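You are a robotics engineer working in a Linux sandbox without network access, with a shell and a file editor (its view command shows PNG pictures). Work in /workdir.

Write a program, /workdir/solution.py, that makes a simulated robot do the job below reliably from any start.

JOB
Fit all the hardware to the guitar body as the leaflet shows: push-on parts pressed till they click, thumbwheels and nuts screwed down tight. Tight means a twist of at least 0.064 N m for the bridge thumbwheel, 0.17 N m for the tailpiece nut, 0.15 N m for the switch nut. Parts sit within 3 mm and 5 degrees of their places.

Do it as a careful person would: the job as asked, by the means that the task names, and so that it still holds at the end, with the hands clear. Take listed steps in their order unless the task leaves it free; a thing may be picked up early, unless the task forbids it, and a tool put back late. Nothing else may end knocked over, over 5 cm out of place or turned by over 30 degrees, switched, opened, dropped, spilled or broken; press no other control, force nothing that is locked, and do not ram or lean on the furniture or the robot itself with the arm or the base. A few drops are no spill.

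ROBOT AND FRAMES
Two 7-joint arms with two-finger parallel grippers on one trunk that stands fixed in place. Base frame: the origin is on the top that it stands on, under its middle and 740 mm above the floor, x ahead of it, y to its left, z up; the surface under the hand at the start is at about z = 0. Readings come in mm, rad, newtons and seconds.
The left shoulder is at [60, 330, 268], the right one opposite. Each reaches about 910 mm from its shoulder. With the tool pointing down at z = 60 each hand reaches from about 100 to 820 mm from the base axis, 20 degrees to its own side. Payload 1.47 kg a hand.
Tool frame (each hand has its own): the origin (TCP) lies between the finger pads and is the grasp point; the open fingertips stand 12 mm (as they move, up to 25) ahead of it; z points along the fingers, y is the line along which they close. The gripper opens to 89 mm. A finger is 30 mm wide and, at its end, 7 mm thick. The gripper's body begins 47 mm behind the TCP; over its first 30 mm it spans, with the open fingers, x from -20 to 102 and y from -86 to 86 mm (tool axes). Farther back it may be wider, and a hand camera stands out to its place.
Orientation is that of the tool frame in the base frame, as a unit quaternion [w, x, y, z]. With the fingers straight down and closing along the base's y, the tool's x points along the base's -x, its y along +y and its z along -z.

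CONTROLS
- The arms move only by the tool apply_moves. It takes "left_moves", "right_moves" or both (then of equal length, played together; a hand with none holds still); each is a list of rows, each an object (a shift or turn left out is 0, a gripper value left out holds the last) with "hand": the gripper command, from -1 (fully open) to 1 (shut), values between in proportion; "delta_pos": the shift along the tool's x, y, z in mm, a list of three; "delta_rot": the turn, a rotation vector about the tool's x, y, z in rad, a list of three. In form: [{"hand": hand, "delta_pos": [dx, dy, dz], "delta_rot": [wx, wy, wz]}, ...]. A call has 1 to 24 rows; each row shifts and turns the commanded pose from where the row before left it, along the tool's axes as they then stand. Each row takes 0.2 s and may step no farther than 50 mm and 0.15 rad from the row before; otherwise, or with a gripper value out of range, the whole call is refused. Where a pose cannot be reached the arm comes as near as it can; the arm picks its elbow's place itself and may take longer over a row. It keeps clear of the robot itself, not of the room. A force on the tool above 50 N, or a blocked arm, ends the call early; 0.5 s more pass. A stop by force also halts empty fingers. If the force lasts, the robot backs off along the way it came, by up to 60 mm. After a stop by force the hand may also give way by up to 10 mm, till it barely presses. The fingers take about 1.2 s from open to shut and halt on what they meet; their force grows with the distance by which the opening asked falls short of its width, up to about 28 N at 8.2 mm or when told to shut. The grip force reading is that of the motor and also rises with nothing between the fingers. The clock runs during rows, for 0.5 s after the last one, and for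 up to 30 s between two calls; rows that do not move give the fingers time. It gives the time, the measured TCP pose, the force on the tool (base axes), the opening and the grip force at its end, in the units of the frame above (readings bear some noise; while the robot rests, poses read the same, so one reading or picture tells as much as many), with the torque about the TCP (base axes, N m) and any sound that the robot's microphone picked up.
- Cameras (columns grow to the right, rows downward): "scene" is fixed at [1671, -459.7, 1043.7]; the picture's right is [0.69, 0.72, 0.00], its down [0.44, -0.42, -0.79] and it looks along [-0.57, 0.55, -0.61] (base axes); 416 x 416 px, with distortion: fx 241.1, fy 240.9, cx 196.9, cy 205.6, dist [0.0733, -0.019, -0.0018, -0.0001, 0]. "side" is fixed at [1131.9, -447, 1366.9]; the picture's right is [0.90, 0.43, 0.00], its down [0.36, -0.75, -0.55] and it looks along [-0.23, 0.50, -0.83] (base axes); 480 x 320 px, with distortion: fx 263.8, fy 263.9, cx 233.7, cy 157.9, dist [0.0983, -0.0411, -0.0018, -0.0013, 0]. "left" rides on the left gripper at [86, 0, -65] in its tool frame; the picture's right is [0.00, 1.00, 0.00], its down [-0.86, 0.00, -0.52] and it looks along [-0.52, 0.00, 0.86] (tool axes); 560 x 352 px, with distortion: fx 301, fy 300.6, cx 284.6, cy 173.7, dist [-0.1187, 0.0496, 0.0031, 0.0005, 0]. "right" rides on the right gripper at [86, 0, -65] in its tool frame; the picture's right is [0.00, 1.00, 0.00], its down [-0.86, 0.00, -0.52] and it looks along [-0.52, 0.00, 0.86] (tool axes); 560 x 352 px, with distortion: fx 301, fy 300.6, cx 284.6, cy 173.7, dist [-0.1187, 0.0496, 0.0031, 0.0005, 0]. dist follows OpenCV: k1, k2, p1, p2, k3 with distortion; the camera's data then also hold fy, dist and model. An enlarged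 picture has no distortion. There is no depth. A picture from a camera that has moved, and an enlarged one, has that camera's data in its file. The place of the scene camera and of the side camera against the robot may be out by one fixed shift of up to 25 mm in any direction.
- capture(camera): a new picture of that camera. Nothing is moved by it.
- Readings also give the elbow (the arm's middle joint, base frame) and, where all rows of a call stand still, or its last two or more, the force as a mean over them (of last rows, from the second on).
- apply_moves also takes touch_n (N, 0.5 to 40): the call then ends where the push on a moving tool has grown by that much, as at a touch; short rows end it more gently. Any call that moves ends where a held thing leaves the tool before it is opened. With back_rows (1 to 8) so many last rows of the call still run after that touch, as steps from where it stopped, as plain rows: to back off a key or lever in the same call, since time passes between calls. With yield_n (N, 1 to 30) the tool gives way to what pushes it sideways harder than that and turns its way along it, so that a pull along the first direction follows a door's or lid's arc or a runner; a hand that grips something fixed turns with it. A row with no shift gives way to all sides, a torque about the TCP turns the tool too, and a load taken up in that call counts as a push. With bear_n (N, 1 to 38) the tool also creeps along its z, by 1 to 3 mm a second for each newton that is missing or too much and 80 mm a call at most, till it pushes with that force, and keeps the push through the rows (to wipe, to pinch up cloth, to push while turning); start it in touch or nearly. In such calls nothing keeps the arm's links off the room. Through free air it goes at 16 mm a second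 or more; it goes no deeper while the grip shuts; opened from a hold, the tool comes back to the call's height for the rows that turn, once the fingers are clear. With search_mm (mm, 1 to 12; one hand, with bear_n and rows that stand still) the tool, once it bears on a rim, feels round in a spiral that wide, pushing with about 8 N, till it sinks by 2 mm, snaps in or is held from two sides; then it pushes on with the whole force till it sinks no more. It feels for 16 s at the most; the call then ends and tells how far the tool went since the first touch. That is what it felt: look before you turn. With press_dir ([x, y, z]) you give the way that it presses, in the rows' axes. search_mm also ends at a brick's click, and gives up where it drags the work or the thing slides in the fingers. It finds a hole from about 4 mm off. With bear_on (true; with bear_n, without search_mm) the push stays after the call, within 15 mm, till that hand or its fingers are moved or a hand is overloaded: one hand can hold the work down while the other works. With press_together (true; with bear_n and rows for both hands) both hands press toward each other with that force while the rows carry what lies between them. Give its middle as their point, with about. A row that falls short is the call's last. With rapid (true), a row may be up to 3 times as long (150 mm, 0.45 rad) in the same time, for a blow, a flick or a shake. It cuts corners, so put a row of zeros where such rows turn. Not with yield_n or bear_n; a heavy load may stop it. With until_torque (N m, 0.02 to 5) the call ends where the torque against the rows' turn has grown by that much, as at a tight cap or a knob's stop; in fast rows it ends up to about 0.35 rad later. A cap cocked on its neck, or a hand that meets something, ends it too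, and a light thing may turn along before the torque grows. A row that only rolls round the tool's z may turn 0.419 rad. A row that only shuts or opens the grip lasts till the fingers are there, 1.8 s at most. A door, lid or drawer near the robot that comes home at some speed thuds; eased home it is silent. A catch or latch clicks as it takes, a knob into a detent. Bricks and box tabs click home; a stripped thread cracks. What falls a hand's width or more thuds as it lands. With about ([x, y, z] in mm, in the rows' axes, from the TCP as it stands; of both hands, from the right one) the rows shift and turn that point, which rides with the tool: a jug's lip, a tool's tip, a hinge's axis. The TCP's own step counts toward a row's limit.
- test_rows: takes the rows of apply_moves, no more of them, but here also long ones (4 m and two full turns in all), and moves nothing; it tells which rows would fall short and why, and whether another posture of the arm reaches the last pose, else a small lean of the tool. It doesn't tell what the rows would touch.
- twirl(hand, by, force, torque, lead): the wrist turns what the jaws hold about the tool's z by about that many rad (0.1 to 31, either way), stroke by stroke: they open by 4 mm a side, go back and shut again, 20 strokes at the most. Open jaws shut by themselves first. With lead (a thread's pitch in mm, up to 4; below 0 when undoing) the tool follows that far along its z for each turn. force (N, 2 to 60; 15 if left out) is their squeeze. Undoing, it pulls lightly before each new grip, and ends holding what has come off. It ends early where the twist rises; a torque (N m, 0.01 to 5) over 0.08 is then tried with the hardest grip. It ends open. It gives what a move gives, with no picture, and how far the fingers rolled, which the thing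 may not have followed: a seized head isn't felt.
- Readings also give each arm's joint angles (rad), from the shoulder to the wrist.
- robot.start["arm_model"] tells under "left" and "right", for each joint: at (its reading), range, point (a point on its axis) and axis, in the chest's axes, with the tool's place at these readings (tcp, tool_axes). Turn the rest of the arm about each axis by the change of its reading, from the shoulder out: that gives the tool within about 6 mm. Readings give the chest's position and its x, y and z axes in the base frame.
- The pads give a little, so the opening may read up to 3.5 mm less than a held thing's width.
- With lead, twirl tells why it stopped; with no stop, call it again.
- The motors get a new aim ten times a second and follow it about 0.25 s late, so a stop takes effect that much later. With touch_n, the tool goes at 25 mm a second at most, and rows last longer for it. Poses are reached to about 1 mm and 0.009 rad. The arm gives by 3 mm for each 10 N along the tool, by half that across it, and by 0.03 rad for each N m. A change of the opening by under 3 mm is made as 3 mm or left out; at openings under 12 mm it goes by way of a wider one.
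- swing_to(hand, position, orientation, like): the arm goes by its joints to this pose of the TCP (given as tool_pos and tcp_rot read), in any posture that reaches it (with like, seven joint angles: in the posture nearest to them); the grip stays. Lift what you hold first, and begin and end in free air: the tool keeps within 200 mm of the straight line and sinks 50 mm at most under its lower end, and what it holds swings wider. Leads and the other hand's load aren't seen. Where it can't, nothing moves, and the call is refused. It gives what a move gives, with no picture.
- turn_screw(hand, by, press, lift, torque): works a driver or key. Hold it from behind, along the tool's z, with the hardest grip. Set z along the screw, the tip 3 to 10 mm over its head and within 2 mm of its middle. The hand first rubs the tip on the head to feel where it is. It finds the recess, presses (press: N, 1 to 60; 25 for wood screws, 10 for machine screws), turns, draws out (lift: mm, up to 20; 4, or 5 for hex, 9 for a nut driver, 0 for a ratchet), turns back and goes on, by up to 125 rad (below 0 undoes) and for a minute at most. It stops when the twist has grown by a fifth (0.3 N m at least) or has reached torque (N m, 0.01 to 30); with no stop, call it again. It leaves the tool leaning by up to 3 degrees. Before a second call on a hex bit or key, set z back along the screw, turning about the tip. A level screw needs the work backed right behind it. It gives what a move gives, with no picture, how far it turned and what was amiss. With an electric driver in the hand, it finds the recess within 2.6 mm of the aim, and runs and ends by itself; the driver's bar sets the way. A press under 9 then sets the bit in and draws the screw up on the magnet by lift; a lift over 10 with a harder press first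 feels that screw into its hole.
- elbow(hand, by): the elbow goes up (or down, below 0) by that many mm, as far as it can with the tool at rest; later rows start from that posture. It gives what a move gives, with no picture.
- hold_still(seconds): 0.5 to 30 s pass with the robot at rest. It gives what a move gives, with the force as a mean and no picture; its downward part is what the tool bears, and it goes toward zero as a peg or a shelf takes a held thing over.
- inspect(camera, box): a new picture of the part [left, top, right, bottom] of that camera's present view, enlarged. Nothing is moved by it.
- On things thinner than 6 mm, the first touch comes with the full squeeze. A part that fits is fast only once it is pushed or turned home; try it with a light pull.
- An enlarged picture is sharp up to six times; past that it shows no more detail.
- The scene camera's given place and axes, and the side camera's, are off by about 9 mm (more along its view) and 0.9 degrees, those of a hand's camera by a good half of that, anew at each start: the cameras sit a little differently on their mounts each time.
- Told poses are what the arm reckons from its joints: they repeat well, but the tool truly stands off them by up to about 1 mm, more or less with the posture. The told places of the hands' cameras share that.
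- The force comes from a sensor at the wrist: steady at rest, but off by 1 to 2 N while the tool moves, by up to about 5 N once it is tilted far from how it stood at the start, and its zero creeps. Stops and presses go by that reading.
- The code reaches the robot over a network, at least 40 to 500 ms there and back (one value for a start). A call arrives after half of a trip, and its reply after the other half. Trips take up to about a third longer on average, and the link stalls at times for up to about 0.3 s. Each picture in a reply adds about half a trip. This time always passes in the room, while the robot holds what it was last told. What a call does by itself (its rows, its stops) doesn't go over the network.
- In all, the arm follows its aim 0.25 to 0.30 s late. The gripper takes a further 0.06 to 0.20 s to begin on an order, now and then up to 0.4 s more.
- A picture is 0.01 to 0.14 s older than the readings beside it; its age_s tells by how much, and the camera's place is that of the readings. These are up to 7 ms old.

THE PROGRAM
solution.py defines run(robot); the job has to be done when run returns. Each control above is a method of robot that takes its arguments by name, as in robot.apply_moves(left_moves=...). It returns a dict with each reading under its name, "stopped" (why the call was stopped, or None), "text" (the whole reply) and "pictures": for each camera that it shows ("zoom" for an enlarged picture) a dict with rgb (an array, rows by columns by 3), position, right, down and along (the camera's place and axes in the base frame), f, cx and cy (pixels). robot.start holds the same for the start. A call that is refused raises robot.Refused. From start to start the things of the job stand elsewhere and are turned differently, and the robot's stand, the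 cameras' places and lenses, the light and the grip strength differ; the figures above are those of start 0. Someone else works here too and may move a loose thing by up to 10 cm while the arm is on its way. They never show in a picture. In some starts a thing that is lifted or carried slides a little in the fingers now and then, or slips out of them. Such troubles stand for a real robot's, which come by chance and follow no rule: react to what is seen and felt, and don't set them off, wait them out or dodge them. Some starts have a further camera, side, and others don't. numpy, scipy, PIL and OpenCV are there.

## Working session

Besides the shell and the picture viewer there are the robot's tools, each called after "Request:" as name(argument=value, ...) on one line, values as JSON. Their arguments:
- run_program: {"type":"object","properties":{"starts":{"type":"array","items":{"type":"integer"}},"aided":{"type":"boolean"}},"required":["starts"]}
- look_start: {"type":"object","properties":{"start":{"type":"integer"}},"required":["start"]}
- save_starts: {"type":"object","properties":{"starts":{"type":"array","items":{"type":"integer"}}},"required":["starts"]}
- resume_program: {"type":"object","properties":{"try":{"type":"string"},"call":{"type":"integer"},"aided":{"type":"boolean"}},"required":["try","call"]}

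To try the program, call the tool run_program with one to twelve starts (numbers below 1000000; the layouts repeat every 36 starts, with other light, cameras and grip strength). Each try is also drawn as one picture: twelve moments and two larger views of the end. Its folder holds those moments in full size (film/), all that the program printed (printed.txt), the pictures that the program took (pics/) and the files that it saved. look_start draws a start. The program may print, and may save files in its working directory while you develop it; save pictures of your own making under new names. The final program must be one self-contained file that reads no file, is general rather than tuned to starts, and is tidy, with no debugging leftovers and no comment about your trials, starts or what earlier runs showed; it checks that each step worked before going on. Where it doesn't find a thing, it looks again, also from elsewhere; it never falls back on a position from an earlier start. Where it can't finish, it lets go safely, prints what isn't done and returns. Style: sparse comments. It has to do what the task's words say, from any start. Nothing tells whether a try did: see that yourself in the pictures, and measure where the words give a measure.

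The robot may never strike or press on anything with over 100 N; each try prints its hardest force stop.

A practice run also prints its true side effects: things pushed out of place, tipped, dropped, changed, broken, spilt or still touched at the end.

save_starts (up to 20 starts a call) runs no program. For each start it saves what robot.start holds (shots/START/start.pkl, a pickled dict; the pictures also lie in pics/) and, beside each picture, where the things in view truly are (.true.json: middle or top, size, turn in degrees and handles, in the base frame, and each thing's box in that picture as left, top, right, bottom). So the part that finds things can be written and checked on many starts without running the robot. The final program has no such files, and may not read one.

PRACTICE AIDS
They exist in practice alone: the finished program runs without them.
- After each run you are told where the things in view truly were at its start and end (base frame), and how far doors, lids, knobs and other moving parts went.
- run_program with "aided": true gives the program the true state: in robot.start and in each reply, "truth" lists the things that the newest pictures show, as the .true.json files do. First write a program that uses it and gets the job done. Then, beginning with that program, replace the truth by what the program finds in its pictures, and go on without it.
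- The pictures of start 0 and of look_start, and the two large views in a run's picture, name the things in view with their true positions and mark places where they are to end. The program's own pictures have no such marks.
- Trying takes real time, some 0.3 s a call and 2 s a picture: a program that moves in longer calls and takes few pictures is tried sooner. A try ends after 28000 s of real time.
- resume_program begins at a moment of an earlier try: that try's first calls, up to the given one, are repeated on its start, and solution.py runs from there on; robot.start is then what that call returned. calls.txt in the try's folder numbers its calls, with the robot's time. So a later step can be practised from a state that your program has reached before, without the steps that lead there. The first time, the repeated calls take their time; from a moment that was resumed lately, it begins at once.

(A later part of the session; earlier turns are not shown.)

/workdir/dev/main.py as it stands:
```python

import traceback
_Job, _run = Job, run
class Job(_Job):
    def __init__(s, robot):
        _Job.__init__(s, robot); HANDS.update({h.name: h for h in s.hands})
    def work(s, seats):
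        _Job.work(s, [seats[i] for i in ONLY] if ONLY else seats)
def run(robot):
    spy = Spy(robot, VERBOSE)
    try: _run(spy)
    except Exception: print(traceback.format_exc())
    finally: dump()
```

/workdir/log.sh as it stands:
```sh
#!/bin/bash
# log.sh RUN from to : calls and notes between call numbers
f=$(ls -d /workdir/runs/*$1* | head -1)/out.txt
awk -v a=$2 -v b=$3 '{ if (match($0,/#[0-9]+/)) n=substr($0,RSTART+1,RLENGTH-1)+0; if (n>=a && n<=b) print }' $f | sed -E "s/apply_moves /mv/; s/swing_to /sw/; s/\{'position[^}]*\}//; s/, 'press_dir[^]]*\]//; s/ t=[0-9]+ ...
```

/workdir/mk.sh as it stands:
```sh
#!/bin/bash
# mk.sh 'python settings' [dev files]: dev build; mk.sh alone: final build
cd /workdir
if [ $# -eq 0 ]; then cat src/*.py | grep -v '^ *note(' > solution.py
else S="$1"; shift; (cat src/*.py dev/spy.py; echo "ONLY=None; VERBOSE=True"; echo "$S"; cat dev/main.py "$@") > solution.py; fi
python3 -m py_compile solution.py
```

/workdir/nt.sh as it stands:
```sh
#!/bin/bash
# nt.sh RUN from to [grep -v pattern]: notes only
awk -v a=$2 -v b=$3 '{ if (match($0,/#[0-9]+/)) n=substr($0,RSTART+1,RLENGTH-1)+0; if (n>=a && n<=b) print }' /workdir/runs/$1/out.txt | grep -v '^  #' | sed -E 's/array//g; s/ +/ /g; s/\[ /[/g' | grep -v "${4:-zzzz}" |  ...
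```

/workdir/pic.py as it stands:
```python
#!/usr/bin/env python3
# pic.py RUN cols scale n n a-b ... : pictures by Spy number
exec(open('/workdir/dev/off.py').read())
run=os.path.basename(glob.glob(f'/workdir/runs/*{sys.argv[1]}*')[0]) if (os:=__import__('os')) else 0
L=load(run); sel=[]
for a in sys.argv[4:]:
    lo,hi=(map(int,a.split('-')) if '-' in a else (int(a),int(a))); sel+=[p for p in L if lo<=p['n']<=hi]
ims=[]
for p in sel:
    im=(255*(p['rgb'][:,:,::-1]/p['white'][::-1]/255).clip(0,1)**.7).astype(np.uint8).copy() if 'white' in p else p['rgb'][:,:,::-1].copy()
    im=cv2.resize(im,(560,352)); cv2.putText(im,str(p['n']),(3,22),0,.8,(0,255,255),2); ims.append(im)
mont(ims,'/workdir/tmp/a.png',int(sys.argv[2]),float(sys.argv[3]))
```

Request:
run_program(starts=[307,163,230,169,209,179,216,150])

```text
start 307: the program crashed; ended at 534 s after 304 calls; force stops 0; side effects: none; picture: runs/047_start307/film.png
truly, at the start (base frame, mm): guitar body middle [544.0, 44.0, 35.0], turned 90.0 degrees; saddle bridge middle [358.0, 381.0, 13.0], turned 105.0 degrees; tailpiece middle [438.0, 427.0, 15.0], turned 90.0 degrees; switch washer middle [520.0, 305.0, 19.0], turned 90.0 degrees; black pickup middle [628.0, -245.0, 22.0], turned 134.0 degrees; pickup ring middle [528.0, -242.0, 12.0], turned -82.0 degrees; cream pickup middle [621.0, -366.0, 22.0], turned 84.0 degrees; pickup ring middle [496.0, -370.0, 12.0], turned 165.0 degrees; bridge thumbwheel middle [520.0, 365.0, 12.0], turned 90.0 degrees; tailpiece nut middle [430.0, 316.0, 16.0], turned 141.0 degrees; bridge thumbwheel middle [520.0, 423.0, 12.0], turned 90.0 degrees; tailpiece nut middle [464.0, 361.0, 16.0], turned 90.0 degrees; volume knob middle [630.0,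 305.0, 17.0], turned 90.0 degrees; volume knob middle [458.0, 522.0, 9.0], turned -64.0 degrees; tone knob middle [630.0, 365.0, 17.0], turned 90.0 degrees; tone knob middle [582.0, 491.0, 9.0], turned 125.0 degrees
truly, at the end (base frame, mm): guitar body middle [544.0, 44.0, 35.0], turned 90.0 degrees; saddle bridge middle [358.0, 381.0, 13.0], turned 105.0 degrees; tailpiece middle [438.0, 427.0, 15.0], turned 90.0 degrees; black pickup middle [544.0, 112.0, 40.0], turned 90.0 degrees; pickup ring middle [544.0, 112.0, 46.0], turned -90.0 degrees; cream pickup middle [543.0, 17.0, 40.0], turned 90.0 degrees; pickup ring middle [543.0, 18.0, 46.0], turned 90.0 degrees; tailpiece nut middle [430.0, 316.0, 16.0], turned 141.0 degrees; volume knob middle [630.0, 305.0, 17.0], turned 90.0 degrees; pickguard middle [628.0, 105.0, 52.0], turned 89.0 degrees; fittings board middle [520.0, 365.0, 12.0], turned 90.0 degrees; pickup board middle [528.0, -323.0, 9.0], turned 92.0 degrees
Trying again: the right hand was stopped on its way (stopped in row 4 (right hand): the held thing left the tool; the commanded pose is now the measured one).
Not done: thumbwheel not fitted; thumbwheel not fitted; tailpiece not fitted; tailpiece nut not fitted; tailpiece nut not fitted; bridge not fitted; switch washer not fitted; switch nut not fitted; switch tip not fitted; black knob not fitted; black knob not fitted; orange knob not fitted; orange knob not fitted.
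Traceback (most recent call last):
  File "solution.py", line 1745, in run
    raise SystemError('harness: not a solution')
SystemError: harness: not a solution

start 163: the program crashed; ended at 406 s after 262 calls; force stops 0; side effects: none; picture: runs/047_start163/film.png
truly, at the start (base frame, mm): guitar body middle [544.0, 44.0, 35.0], turned 90.0 degrees; saddle bridge middle [358.0, 381.0, 13.0], turned 105.0 degrees; tailpiece middle [438.0, 427.0, 15.0], turned 90.0 degrees; switch washer middle [520.0, 305.0, 19.0], turned 90.0 degrees; black pickup middle [628.0, -245.0, 22.0], turned 134.0 degrees; pickup ring middle [528.0, -242.0, 12.0], turned -82.0 degrees; cream pickup middle [621.0, -366.0, 22.0], turned 84.0 degrees; pickup ring middle [496.0, -370.0, 12.0], turned 165.0 degrees; bridge thumbwheel middle [520.0, 365.0, 12.0], turned 90.0 degrees; tailpiece nut middle [430.0, 316.0, 16.0], turned 141.0 degrees; bridge thumbwheel middle [520.0, 423.0, 12.0], turned 90.0 degrees; tailpiece nut middle [464.0, 361.0, 16.0], turned 90.0 degrees; volume knob middle [630.0, 305.0, 17.0], turned 90.0 degrees; volume knob middle [458.0, 522.0, 9.0], turned -64.0 degrees; tone knob middle [630.0, 365.0, 17.0], turned 90.0 degrees; tone knob middle [582.0, 491.0, 9.0], turned 125.0 degrees
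truly, at the end (base frame, mm): guitar body middle [544.0, 44.0, 35.0], turned 90.0 degrees; saddle bridge middle [358.0, 381.0, 13.0], turned 105.0 degrees; tailpiece middle [438.0, 427.0, 15.0], turned 90.0 degrees; switch washer middle [520.0, 305.0, 19.0], turned 90.0 degrees; black pickup middle [544.0, 112.0, 40.0], turned 91.0 degrees; pickup ring middle [544.0, 112.0, 46.0], turned -90.0 degrees; cream pickup middle [543.0, 17.0, 40.0], turned 90.0 degrees; pickup ring middle [543.0, 18.0, 46.0], turned 90.0 degrees; tailpiece nut middle [430.0, 316.0, 16.0], turned 141.0 degrees; volume knob middle [630.0, 305.0, 17.0], turned 90.0 degrees; pickguard middle [628.0, 105.0, 52.0], turned 90.0 degrees; fittings board middle [520.0, 365.0, 12.0], turned 90.0 degrees; pickup board middle [528.0, -323.0, 9.0], turned 92.0 degrees
Not done: thumbwheel not fitted; thumbwheel not fitted; tailpiece not fitted; tailpiece nut not fitted; tailpiece nut not fitted; bridge not fitted; switch washer not fitted; switch nut not fitted; switch tip not fitted; black knob not fitted; black knob not fitted; orange knob not fitted; orange knob not fitted.
Traceback (most recent call last):
  File "solution.py", line 1745, in run
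    raise SystemError('harness: not a solution')
SystemError: harness: not a solution

start 230: the program crashed; ended at 489 s after 298 calls; force stops 0; side effects: none; picture: runs/047_start230/film.png
truly, at the start (base frame, mm): guitar body middle [541.0, 25.0, 35.0], turned 88.0 degrees; saddle bridge middle [351.0, 324.0, 12.0], turned -91.0 degrees; tailpiece middle [438.0, 427.0, 15.0], turned 90.0 degrees; switch washer middle [520.0, 305.0, 19.0], turned 90.0 degrees; black pickup middle [670.0, -252.0, 20.0], turned -17.0 degrees; pickup ring middle [545.0, -267.0, 12.0], turned -21.0 degrees; cream pickup middle [613.0, -361.0, 22.0], turned 82.0 degrees; pickup ring middle [512.0, -361.0, 12.0], turned 92.0 degrees; bridge thumbwheel middle [534.0, 385.0, 12.0], turned -173.0 degrees; tailpiece nut middle [464.0, 305.0, 16.0], turned 90.0 degrees; bridge thumbwheel middle [520.0, 423.0, 12.0], turned 90.0 degrees; tailpiece nut middle [464.0, 361.0, 16.0], turned 90.0 degrees; volume knob middle [627.0, 502.0, 9.0], turned -10.0 degrees; volume knob middle [522.0, 492.0, 9.0], turned 33.0 degrees; tone knob middle [384.0, 526.0, 9.0], turned 83.0 degrees; tone knob middle [577.0, 521.0, 9.0], turned -12.0 degrees
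truly, at the end (base frame, mm): guitar body middle [541.0, 25.0, 35.0], turned 88.0 degrees; saddle bridge middle [351.0, 324.0, 12.0], turned -91.0 degrees; tailpiece middle [438.0, 427.0, 15.0], turned 90.0 degrees; switch washer middle [520.0, 305.0, 19.0], turned 90.0 degrees; black pickup middle [542.0, 93.0, 40.0], turned -92.0 degrees; pickup ring middle [539.0, 0.0, 46.0], turned -92.0 degrees; cream pickup middle [539.0, -1.0, 40.0], turned 88.0 degrees; pickup ring middle [542.0, 93.0, 46.0], turned 88.0 degrees; pickguard middle [625.0, 85.0, 52.0], turned 88.0 degrees; fittings board middle [520.0, 365.0, 12.0], turned 90.0 degrees; pickup board middle [522.0, -315.0, 9.0], turned 90.0 degrees
Trying again: something is in the way of the fingers at the pickguard.
Not done: thumbwheel not fitted; thumbwheel not fitted; tailpiece not fitted; tailpiece nut not fitted; tailpiece nut not fitted; bridge not fitted; switch washer not fitted; switch nut not fitted; switch tip not fitted; black knob not fitted; black knob not fitted; orange knob not fitted; orange knob not fitted.
Traceback (most recent call last):
  File "solution.py", line 1745, in run
    raise SystemError('harness: not a solution')
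SystemError: harness: not a solution

start 169: the program crashed; ended at 507 s after 288 calls; force stops 0; side effects: none; picture: runs/047_start169/film.png
truly, at the start (base frame, mm): guitar body middle [523.0, 40.0, 35.0], turned 90.0 degrees; saddle bridge middle [391.0, 325.0, 16.0], turned 16.0 degrees; tailpiece middle [438.0, 427.0, 15.0], turned 90.0 degrees; switch washer middle [520.0, 305.0, 19.0], turned 90.0 degrees; black pickup middle [613.0, -269.0, 22.0], turned 96.0 degrees; pickup ring middle [512.0, -269.0, 12.0], turned 87.0 degrees; cream pickup middle [613.0, -361.0, 22.0], turned 82.0 degrees; pickup ring middle [512.0, -361.0, 12.0], turned 92.0 degrees; bridge thumbwheel middle [503.0, 386.0, 12.0], turned 96.0 degrees; tailpiece nut middle [464.0, 305.0, 16.0], turned 90.0 degrees; bridge thumbwheel middle [520.0, 423.0, 12.0], turned 90.0 degrees; tailpiece nut middle [460.0, 389.0, 16.0], turned -65.0 degrees; volume knob middle [630.0, 305.0, 17.0], turned 90.0 degrees; volume knob middle [383.0, 502.0, 9.0], turned -59.0 degrees; tone knob middle [448.0, 479.0, 9.0], turned -105.0 degrees; tone knob middle [575.0, 305.0, 17.0], turned 90.0 degrees
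truly, at the end (base frame, mm): guitar body middle [523.0, 40.0, 35.0], turned 90.0 degrees; saddle bridge middle [391.0, 325.0, 16.0], turned 16.0 degrees; tailpiece middle [438.0, 427.0, 15.0], turned 90.0 degrees; switch washer middle [520.0, 305.0, 19.0], turned 90.0 degrees; black pickup middle [522.0, 109.0, 40.0], turned 89.0 degrees; pickup ring middle [522.0, 109.0, 46.0], turned 90.0 degrees; cream pickup middle [522.0, 15.0, 40.0], turned 90.0 degrees; pickup ring middle [522.0, 15.0, 46.0], turned 90.0 degrees; volume knob middle [630.0, 305.0, 17.0], turned 90.0 degrees; tone knob middle [575.0, 305.0, 17.0], turned 90.0 degrees; pickguard middle [606.0, 102.0, 52.0], turned 89.0 degrees; fittings board middle [520.0, 365.0, 12.0], turned 90.0 degrees; pickup board middle [520.0, -315.0, 9.0], turned 90.0 degrees
Trying again: the black pickup was not gripped.
Not done: thumbwheel not fitted; thumbwheel not fitted; tailpiece not fitted; tailpiece nut not fitted; tailpiece nut not fitted; bridge not fitted; switch washer not fitted; switch nut not fitted; switch tip not fitted; black knob not fitted; black knob not fitted; orange knob not fitted; orange knob not fitted.
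Traceback (most recent call last):
  File "solution.py", line 1745, in run
    raise SystemError('harness: not a solution')
SystemError: harness: not a solution

start 209: the program crashed; ended at 427 s after 272 calls; force stops 0; side effects: none; picture: runs/047_start209/film.png
truly, at the start (base frame, mm): guitar body middle [530.0, 26.0, 35.0], turned 88.0 degrees; saddle bridge middle [368.0, 321.0, 14.0], turned 55.0 degrees; tailpiece middle [438.0, 427.0, 15.0], turned 90.0 degrees; switch washer middle [520.0, 305.0, 19.0], turned 90.0 degrees; black pickup middle [614.0, -264.0, 22.0], turned 100.0 degrees; pickup ring middle [513.0, -271.0, 12.0], turned 91.0 degrees; cream pickup middle [620.0, -356.0, 22.0], turned 86.0 degrees; pickup ring middle [492.0, -411.0, 12.0], turned 33.0 degrees; bridge thumbwheel middle [520.0, 365.0, 12.0], turned 90.0 degrees; tailpiece nut middle [464.0, 305.0, 16.0], turned 90.0 degrees; bridge thumbwheel middle [520.0, 423.0, 12.0], turned 90.0 degrees; tailpiece nut middle [434.0, 379.0, 16.0], turned 166.0 degrees; volume knob middle [439.0, 507.0, 9.0], turned 8.0 degrees; volume knob middle [514.0, 502.0, 9.0], turned -122.0 degrees; tone knob middle [598.0, 496.0, 9.0], turned 140.0 degrees; tone knob middle [393.0, 497.0, 9.0], turned 27.0 degrees
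truly, at the end (base frame, mm): guitar body middle [530.0, 26.0, 35.0], turned 88.0 degrees; saddle bridge middle [368.0, 321.0, 14.0], turned 55.0 degrees; tailpiece middle [438.0, 427.0, 15.0], turned 90.0 degrees; switch washer middle [520.0, 305.0, 19.0], turned 90.0 degrees; black pickup middle [531.0, 94.0, 40.0], turned 88.0 degrees; pickup ring middle [531.0, 94.0, 46.0], turned 88.0 degrees; cream pickup middle [528.0, 0.0, 40.0], turned 88.0 degrees; pickup ring middle [528.0, 0.0, 46.0], turned 89.0 degrees; switch nut middle [581.0, 314.0, 13.0], turned -57.0 degrees; pickguard middle [614.0, 85.0, 52.0], turned 88.0 degrees; fittings board middle [520.0, 365.0, 12.0], turned 90.0 degrees; pickup board middle [526.0, -316.0, 9.0], turned 93.0 degrees
Not done: thumbwheel not fitted; thumbwheel not fitted; tailpiece not fitted; tailpiece nut not fitted; tailpiece nut not fitted; bridge not fitted; switch washer not fitted; switch nut not fitted; switch tip not fitted; black knob not fitted; black knob not fitted; orange knob not fitted; orange knob not fitted.
Traceback (most recent call last):
  File "solution.py", line 1745, in run
    raise SystemError('harness: not a solution')
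SystemError: harness: not a solution

start 179: the program crashed; ended at 669 s after 313 calls; force stops 0; side effects: none; picture: runs/047_start179/film.png
truly, at the start (base frame, mm): guitar body middle [533.0, 21.0, 35.0], turned 92.0 degrees; saddle bridge middle [412.0, 298.0, 16.0], turned -174.0 degrees; tailpiece middle [438.0, 427.0, 15.0], turned 90.0 degrees; switch washer middle [520.0, 305.0, 19.0], turned 90.0 degrees; black pickup middle [615.0, -270.0, 22.0], turned 98.0 degrees; pickup ring middle [514.0, -273.0, 12.0], turned 89.0 degrees; cream pickup middle [618.0, -362.0, 22.0], turned 84.0 degrees; pickup ring middle [517.0, -364.0, 12.0], turned 94.0 degrees; bridge thumbwheel middle [506.0, 347.0, 12.0], turned -119.0 degrees; tailpiece nut middle [464.0, 305.0, 16.0], turned 90.0 degrees; bridge thumbwheel middle [520.0, 423.0, 12.0], turned 90.0 degrees; tailpiece nut middle [464.0, 361.0, 16.0], turned 90.0 degrees; volume knob middle [630.0, 305.0, 17.0], turned 90.0 degrees; volume knob middle [618.0, 435.0, 17.0], turned -19.0 degrees; tone knob middle [600.0, 359.0, 17.0], turned -25.0 degrees; tone knob middle [575.0, 305.0, 17.0], turned 90.0 degrees
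truly, at the end (base frame, mm): guitar body middle [533.0, 21.0, 35.0], turned 92.0 degrees; saddle bridge middle [412.0, 298.0, 16.0], turned -174.0 degrees; tailpiece middle [438.0, 427.0, 15.0], turned 90.0 degrees; switch washer middle [520.0, 305.0, 19.0], turned 90.0 degrees; black pickup middle [530.0, 88.0, 40.0], turned 91.0 degrees; pickup ring middle [530.0, 89.0, 46.0], turned 91.0 degrees; cream pickup middle [532.0, -5.0, 40.0], turned 91.0 degrees; pickup ring middle [532.0, -5.0, 46.0], turned 92.0 degrees; tailpiece nut middle [464.0, 305.0, 16.0], turned 90.0 degrees; tailpiece nut middle [464.0, 361.0, 16.0], turned 90.0 degrees; volume knob middle [630.0, 305.0, 17.0], turned 90.0 degrees; volume knob middle [618.0, 435.0, 17.0], turned -19.0 degrees; tone knob middle [600.0, 359.0, 17.0], turned -25.0 degrees; tone knob middle [575.0, 305.0, 17.0], turned 90.0 degrees; pickguard middle [614.0, 85.0, 52.0], turned 91.0 degrees; fittings board middle [520.0, 365.0, 12.0], turned 90.0 degrees
Trying again: the pickup ring was not gripped.
Not done: thumbwheel not fitted; thumbwheel not fitted; tailpiece not fitted; tailpiece nut not fitted; tailpiece nut not fitted; bridge not fitted; switch washer not fitted; switch nut not fitted; switch tip not fitted; black knob not fitted; black knob not fitted; orange knob not fitted; orange knob not fitted.
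Traceback (most recent call last):
  File "solution.py", line 1745, in run
    raise SystemError('harness: not a solution')
SystemError: harness: not a solution

start 216: the program crashed; ended at 398 s after 254 calls; force stops 0; side effects: none; picture: runs/047_start216/film.png
truly, at the start (base frame, mm): guitar body middle [539.0, -35.0, 35.0], turned 93.0 degrees; saddle bridge middle [337.0, 300.0, 7.0], turned -180.0 degrees; tailpiece middle [438.0, 377.0, 15.0], turned 90.0 degrees; switch washer middle [520.0, 255.0, 19.0], turned 90.0 degrees; black pickup middle [659.0, -312.0, 22.0], turned -19.0 degrees; pickup ring middle [512.0, -319.0, 12.0], turned 87.0 degrees; cream pickup middle [613.0, -411.0, 22.0], turned 82.0 degrees; pickup ring middle [498.0, -441.0, 12.0], turned -167.0 degrees; bridge thumbwheel middle [520.0, 315.0, 12.0], turned 90.0 degrees; tailpiece nut middle [420.0, 266.0, 16.0], turned 131.0 degrees; bridge thumbwheel middle [534.0, 379.0, 12.0], turned 34.0 degrees; tailpiece nut middle [463.0, 264.0, 16.0], turned -105.0 degrees; volume knob middle [583.0, 264.0, 17.0], turned -42.0 degrees; volume knob middle [398.0, 461.0, 9.0], turned 62.0 degrees; tone knob middle [616.0, 346.0, 17.0], turned -65.0 degrees; tone knob middle [609.0, 473.0, 9.0], turned -96.0 degrees
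truly, at the end (base frame, mm): guitar body middle [539.0, -35.0, 35.0], turned 93.0 degrees; saddle bridge middle [337.0, 300.0, 7.0], turned -180.0 degrees; tailpiece middle [438.0, 377.0, 15.0], turned 90.0 degrees; switch washer middle [520.0, 255.0, 19.0], turned 90.0 degrees; black pickup middle [535.0, 33.0, 40.0], turned -87.0 degrees; pickup ring middle [535.0, 33.0, 46.0], turned 92.0 degrees; cream pickup middle [539.0, -61.0, 40.0], turned 93.0 degrees; pickup ring middle [539.0, -61.0, 46.0], turned -86.0 degrees; volume knob middle [583.0, 264.0, 17.0], turned -42.0 degrees; pickguard middle [618.0, 31.0, 52.0], turned 93.0 degrees; pickup board middle [523.0, -365.0, 9.0], turned 90.0 degrees; fittings board middle [520.0, 315.0, 12.0], turned 90.0 degrees
Not done: thumbwheel not fitted; thumbwheel not fitted; tailpiece not fitted; tailpiece nut not fitted; tailpiece nut not fitted; bridge not fitted; switch washer not fitted; switch nut not fitted; switch tip not fitted; black knob not fitted; black knob not fitted; orange knob not fitted; orange knob not fitted.
Traceback (most recent call last):
  File "solution.py", line 1745, in run
    raise SystemError('harness: not a solution')
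SystemError: harness: not a solution

start 150: the program crashed; ended at 379 s after 254 calls; force stops 0; side effects: none; picture: runs/047_start150/film.png
truly, at the start (base frame, mm): guitar body middle [537.0, -84.0, 35.0], turned 87.0 degrees; saddle bridge middle [408.0, 229.0, 16.0], turned 180.0 degrees; tailpiece middle [438.0, 327.0, 15.0], turned 90.0 degrees; switch washer middle [520.0, 205.0, 19.0], turned 90.0 degrees; black pickup middle [613.0, -369.0, 22.0], turned 96.0 degrees; pickup ring middle [512.0, -369.0, 12.0], turned 87.0 degrees; cream pickup middle [613.0, -461.0, 22.0], turned 82.0 degrees; pickup ring middle [500.0, -500.0, 12.0], turned -64.0 degrees; bridge thumbwheel middle [520.0, 265.0, 12.0], turned 90.0 degrees; tailpiece nut middle [464.0, 205.0, 16.0], turned 90.0 degrees; bridge thumbwheel middle [520.0, 323.0, 12.0], turned 90.0 degrees; tailpiece nut middle [468.0, 281.0, 16.0], turned 92.0 degrees; volume knob middle [622.0, 204.0, 17.0], turned -141.0 degrees; volume knob middle [638.0, 416.0, 9.0], turned 24.0 degrees; tone knob middle [619.0, 278.0, 17.0], turned -81.0 degrees; tone knob middle [575.0, 205.0, 17.0], turned 90.0 degrees
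truly, at the end (base frame, mm): guitar body middle [537.0, -84.0, 35.0], turned 87.0 degrees; saddle bridge middle [408.0, 229.0, 16.0], turned 180.0 degrees; tailpiece middle [438.0, 327.0, 15.0], turned 90.0 degrees; switch washer middle [520.0, 205.0, 19.0], turned 90.0 degrees; black pickup middle [540.0, -16.0, 40.0], turned 87.0 degrees; pickup ring middle [535.0, -110.0, 46.0], turned 87.0 degrees; cream pickup middle [535.0, -110.0, 40.0], turned 87.0 degrees; pickup ring middle [540.0, -16.0, 46.0], turned -93.0 degrees; volume knob middle [622.0, 204.0, 17.0], turned -141.0 degrees; tone knob middle [619.0, 278.0, 17.0], turned -81.0 degrees; tone knob middle [575.0, 205.0, 17.0], turned 90.0 degrees; pickguard middle [623.0, -26.0, 52.0], turned 87.0 degrees; pickup board middle [521.0, -415.0, 9.0], turned 90.0 degrees; fittings board middle [520.0, 265.0, 12.0], turned 90.0 degrees
Not done: thumbwheel not fitted; thumbwheel not fitted; tailpiece not fitted; tailpiece nut not fitted; tailpiece nut not fitted; bridge not fitted; switch washer not fitted; switch nut not fitted; switch tip not fitted; black knob not fitted; black knob not fitted; orange knob not fitted; orange knob not fitted.
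Traceback (most recent call last):
  File "solution.py", line 1745, in run
    raise SystemError('harness: not a solution')
SystemError: harness: not a solution
```

```bash
cd /workdir && for s in 307 163 230 169 209 179 216 150; do echo $s $(grep -ac 'leant' runs/047_start$s/out.txt) $(grep -a 'leant' runs/047_start$s/out.txt | grep -ao 'the [a-z]* [a-z ]* leant on something, up to [0-9]* N' | sort | uniq | tail -1); done; n=$(grep -a '== pickguard' runs/047_start230/out.txt | grep -o '[0-9]*' | head -1); ./nt.sh 047_start230 $n 9999 'lead\|guitar \[\|above' | head -40
```

```text
307 0
163 0
230 0
169 0
209 0
179 0
216 0
150 0
#205 check proud [0.05 0.12 0.05] support 0.9 colour 1.0
#205 == pickguard [52. -78. 50.]
#208 grip own 0.0 crowd 1.06 clash 0.0 strain 0.11 roll 1.47
#212 identify pickguard 0.9 [] [410.68 -318.66 19.85] tilt 0.0
#212 grip own 0.0 crowd 1.04 clash 0.0 strain 0.11 roll 1.47
#222 set down 47.61365828356665
#229 grip own 0.0 crowd 4.16 clash 6.05 strain 0.23 roll 2.12
#233 identify pickguard 0.82 [] [455.21 19.72 42.95] tilt 0.12
#233 grip own 0.0 crowd 3.16 clash 6.25 strain 0.23 roll 2.14
#242 contact [495.24 53.49 52.74] [-9.59 32.6 12.12] [1.5 0.1 5.9]
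#248 dragged [-8. 13.86 0. ] [1.5 -1.5 4.7]
Trying again: something is in the way of the fingers at the pickguard.
#254 grip own 0.2 crowd 0.74 clash 7.52 strain 0.05 roll -0.99
#258 identify pickguard 0.88 [] [452.32 26.62 43.85] tilt 0.0
#258 grip own 0.2 crowd 0.74 clash 7.92 strain 0.05 roll -0.98
#267 held [-0.44 -0.6 0.94] 0.0 0.82 [-0.46 -0.61 0.61] 0.01 0.83
#270 probe [-4. 0.14] off [0.84 4.44] proud 4.1
#272 probe [0. 0.] off [0.17 -0.24] proud 3.1
#276 eased -1.9
#290 pressed 33 heard True proud 1.1
#296 check proud [-0.07 0.09 -0.44] support 0.87 colour 1.0
Not done: thumbwheel not fitted; thumbwheel not fitted; tailpiece not fitted; tailpiece nut not fitted; tailpiece nut not fitted; bridge not
```

```bash
cd /workdir && ./log.sh 047_start230 216 226 | cut -c1-130; for s in 307 163 169 209 179 216 150; do grep -a 'set down' runs/047_start$s/out.txt | tail -1; done; ./pic.py 047_start230 3 0.8 6 219-258
```

```text
 #216 mvr T p=[415.7,-292.1,38.8] F=[-0.4,0.5,-0.1] w=59.9 
 #217 mvr p=[415.8,-292.6,39.1] F=[-0.2,0.6,-0.1] w=52.4 g=27.2 
 #218 mvr p=[415.3,-292.6,109.0] F=[-0.5,0.4,-0.5] w=52.4 g=27.8 
 #219 mvr p=[462.5,44.8,109.3] F=[-0.6,0.6,-0.2] w=51.1 g=23.5 
#220 guitar [537.9 26.26 -0.32] 87.9 support 0.8
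 #221 mvr p=[460.4,44.9,75.6] F=[-0.7,1.1,-0.3] w=51.1 g=23.4 
 #222 mvr T p=[459.9,44.6,68.8] F=[-0.5,0.6,0.6] w=51.1 g=23.2 STOP:row 7 touch 
#222 set down 47.61365828356665
 #223 mvr p=[459.9,44.5,68.7] F=[-0.7,0.5,-0.2] w=58.0 
 #224 mvr p=[459.9,44.6,68.8] F=[-0.6,0.5,-0.1] w=58.0 
 #225 mvr p=[460.1,44.5,122.6] F=[-0.5,0.7,-0.4] w=58.0 
 #226 mvr p=[460.0,43.6,165.0] F=[-0.7,0.4,-0.2] w=58.0 
#260 set down 47.36712390372268
#217 set down 46.40512776397989
#247 set down 46.160125199266936
#222 set down 47.58247518765756
#263 set down 47.24118764424976
#210 set down 46.827052809016486
#210 set down 46.74739224082917
```

View /workdir/tmp/a.png

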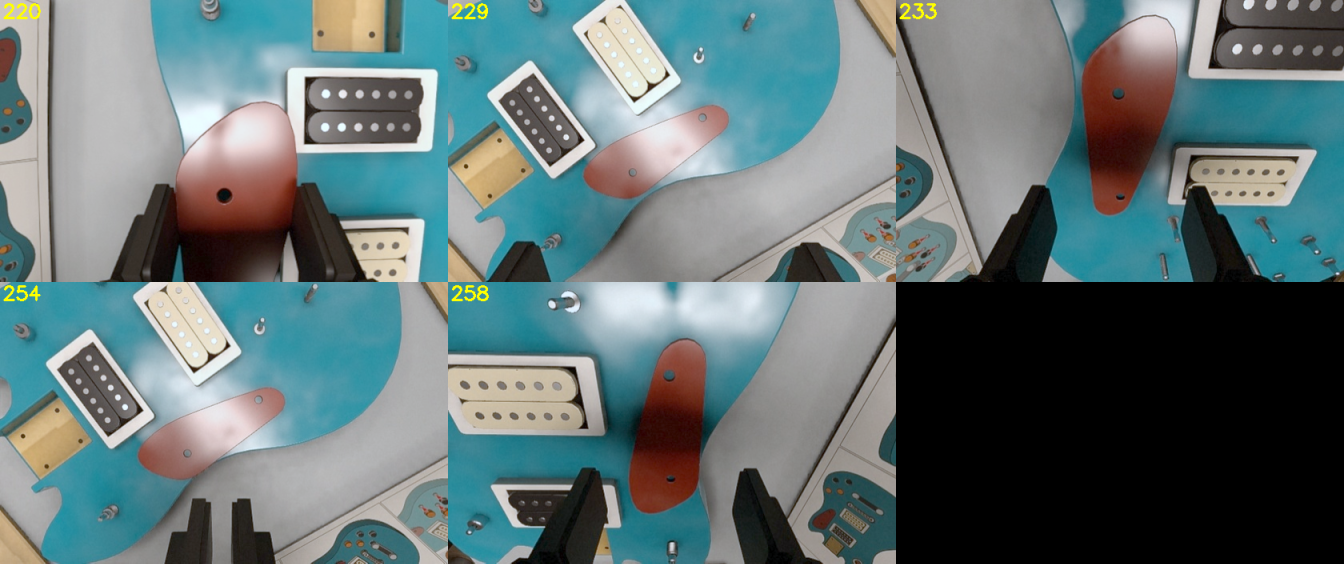

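```bash
cd /workdir && ./mk.sh && awk 'length>120' solution.py; wc solution.py; grep -n 'note(\|print(\|open(' solution.py; rm -rf tmp/src048; cp -r src tmp/src048; cp solution.py tmp/final048.py; python3 -m pyflakes solution.py 2>/dev/null | head; head -30 solution.py
```

```text
 1660 10784 84046 solution.py
1596:            print(f'Leaving it: {trouble}.')
1618:                    print(f'Letting go: {trouble}.')
1639:                    print(f'Trying again: {trouble}.')
1657:            print(f'Stopping: {trouble}.')
1660:    print('Not done: ' + '; '.join(left) + '.' if left else 'All the hardware is fitted.')
import copy
import functools
import math

import cv2
import numpy as np
from scipy import ndimage
from scipy.interpolate import CubicSpline
from scipy.optimize import least_squares
from scipy.spatial import ConvexHull, KDTree
from scipy.spatial.transform import Rotation

X, Y, Z = np.eye(3)


# ---------------------------------------------------------------- geometry

def turn(vector):
    return cv2.Rodrigues(np.asarray(vector, float))[0]


def turn_vector(R):
    return Rotation.from_matrix(R).as_rotvec()


def unit(v):
    v = np.asarray(v, float)
    return v / np.maximum(np.linalg.norm(v, axis=-1, keepdims=True), 1e-9)
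```

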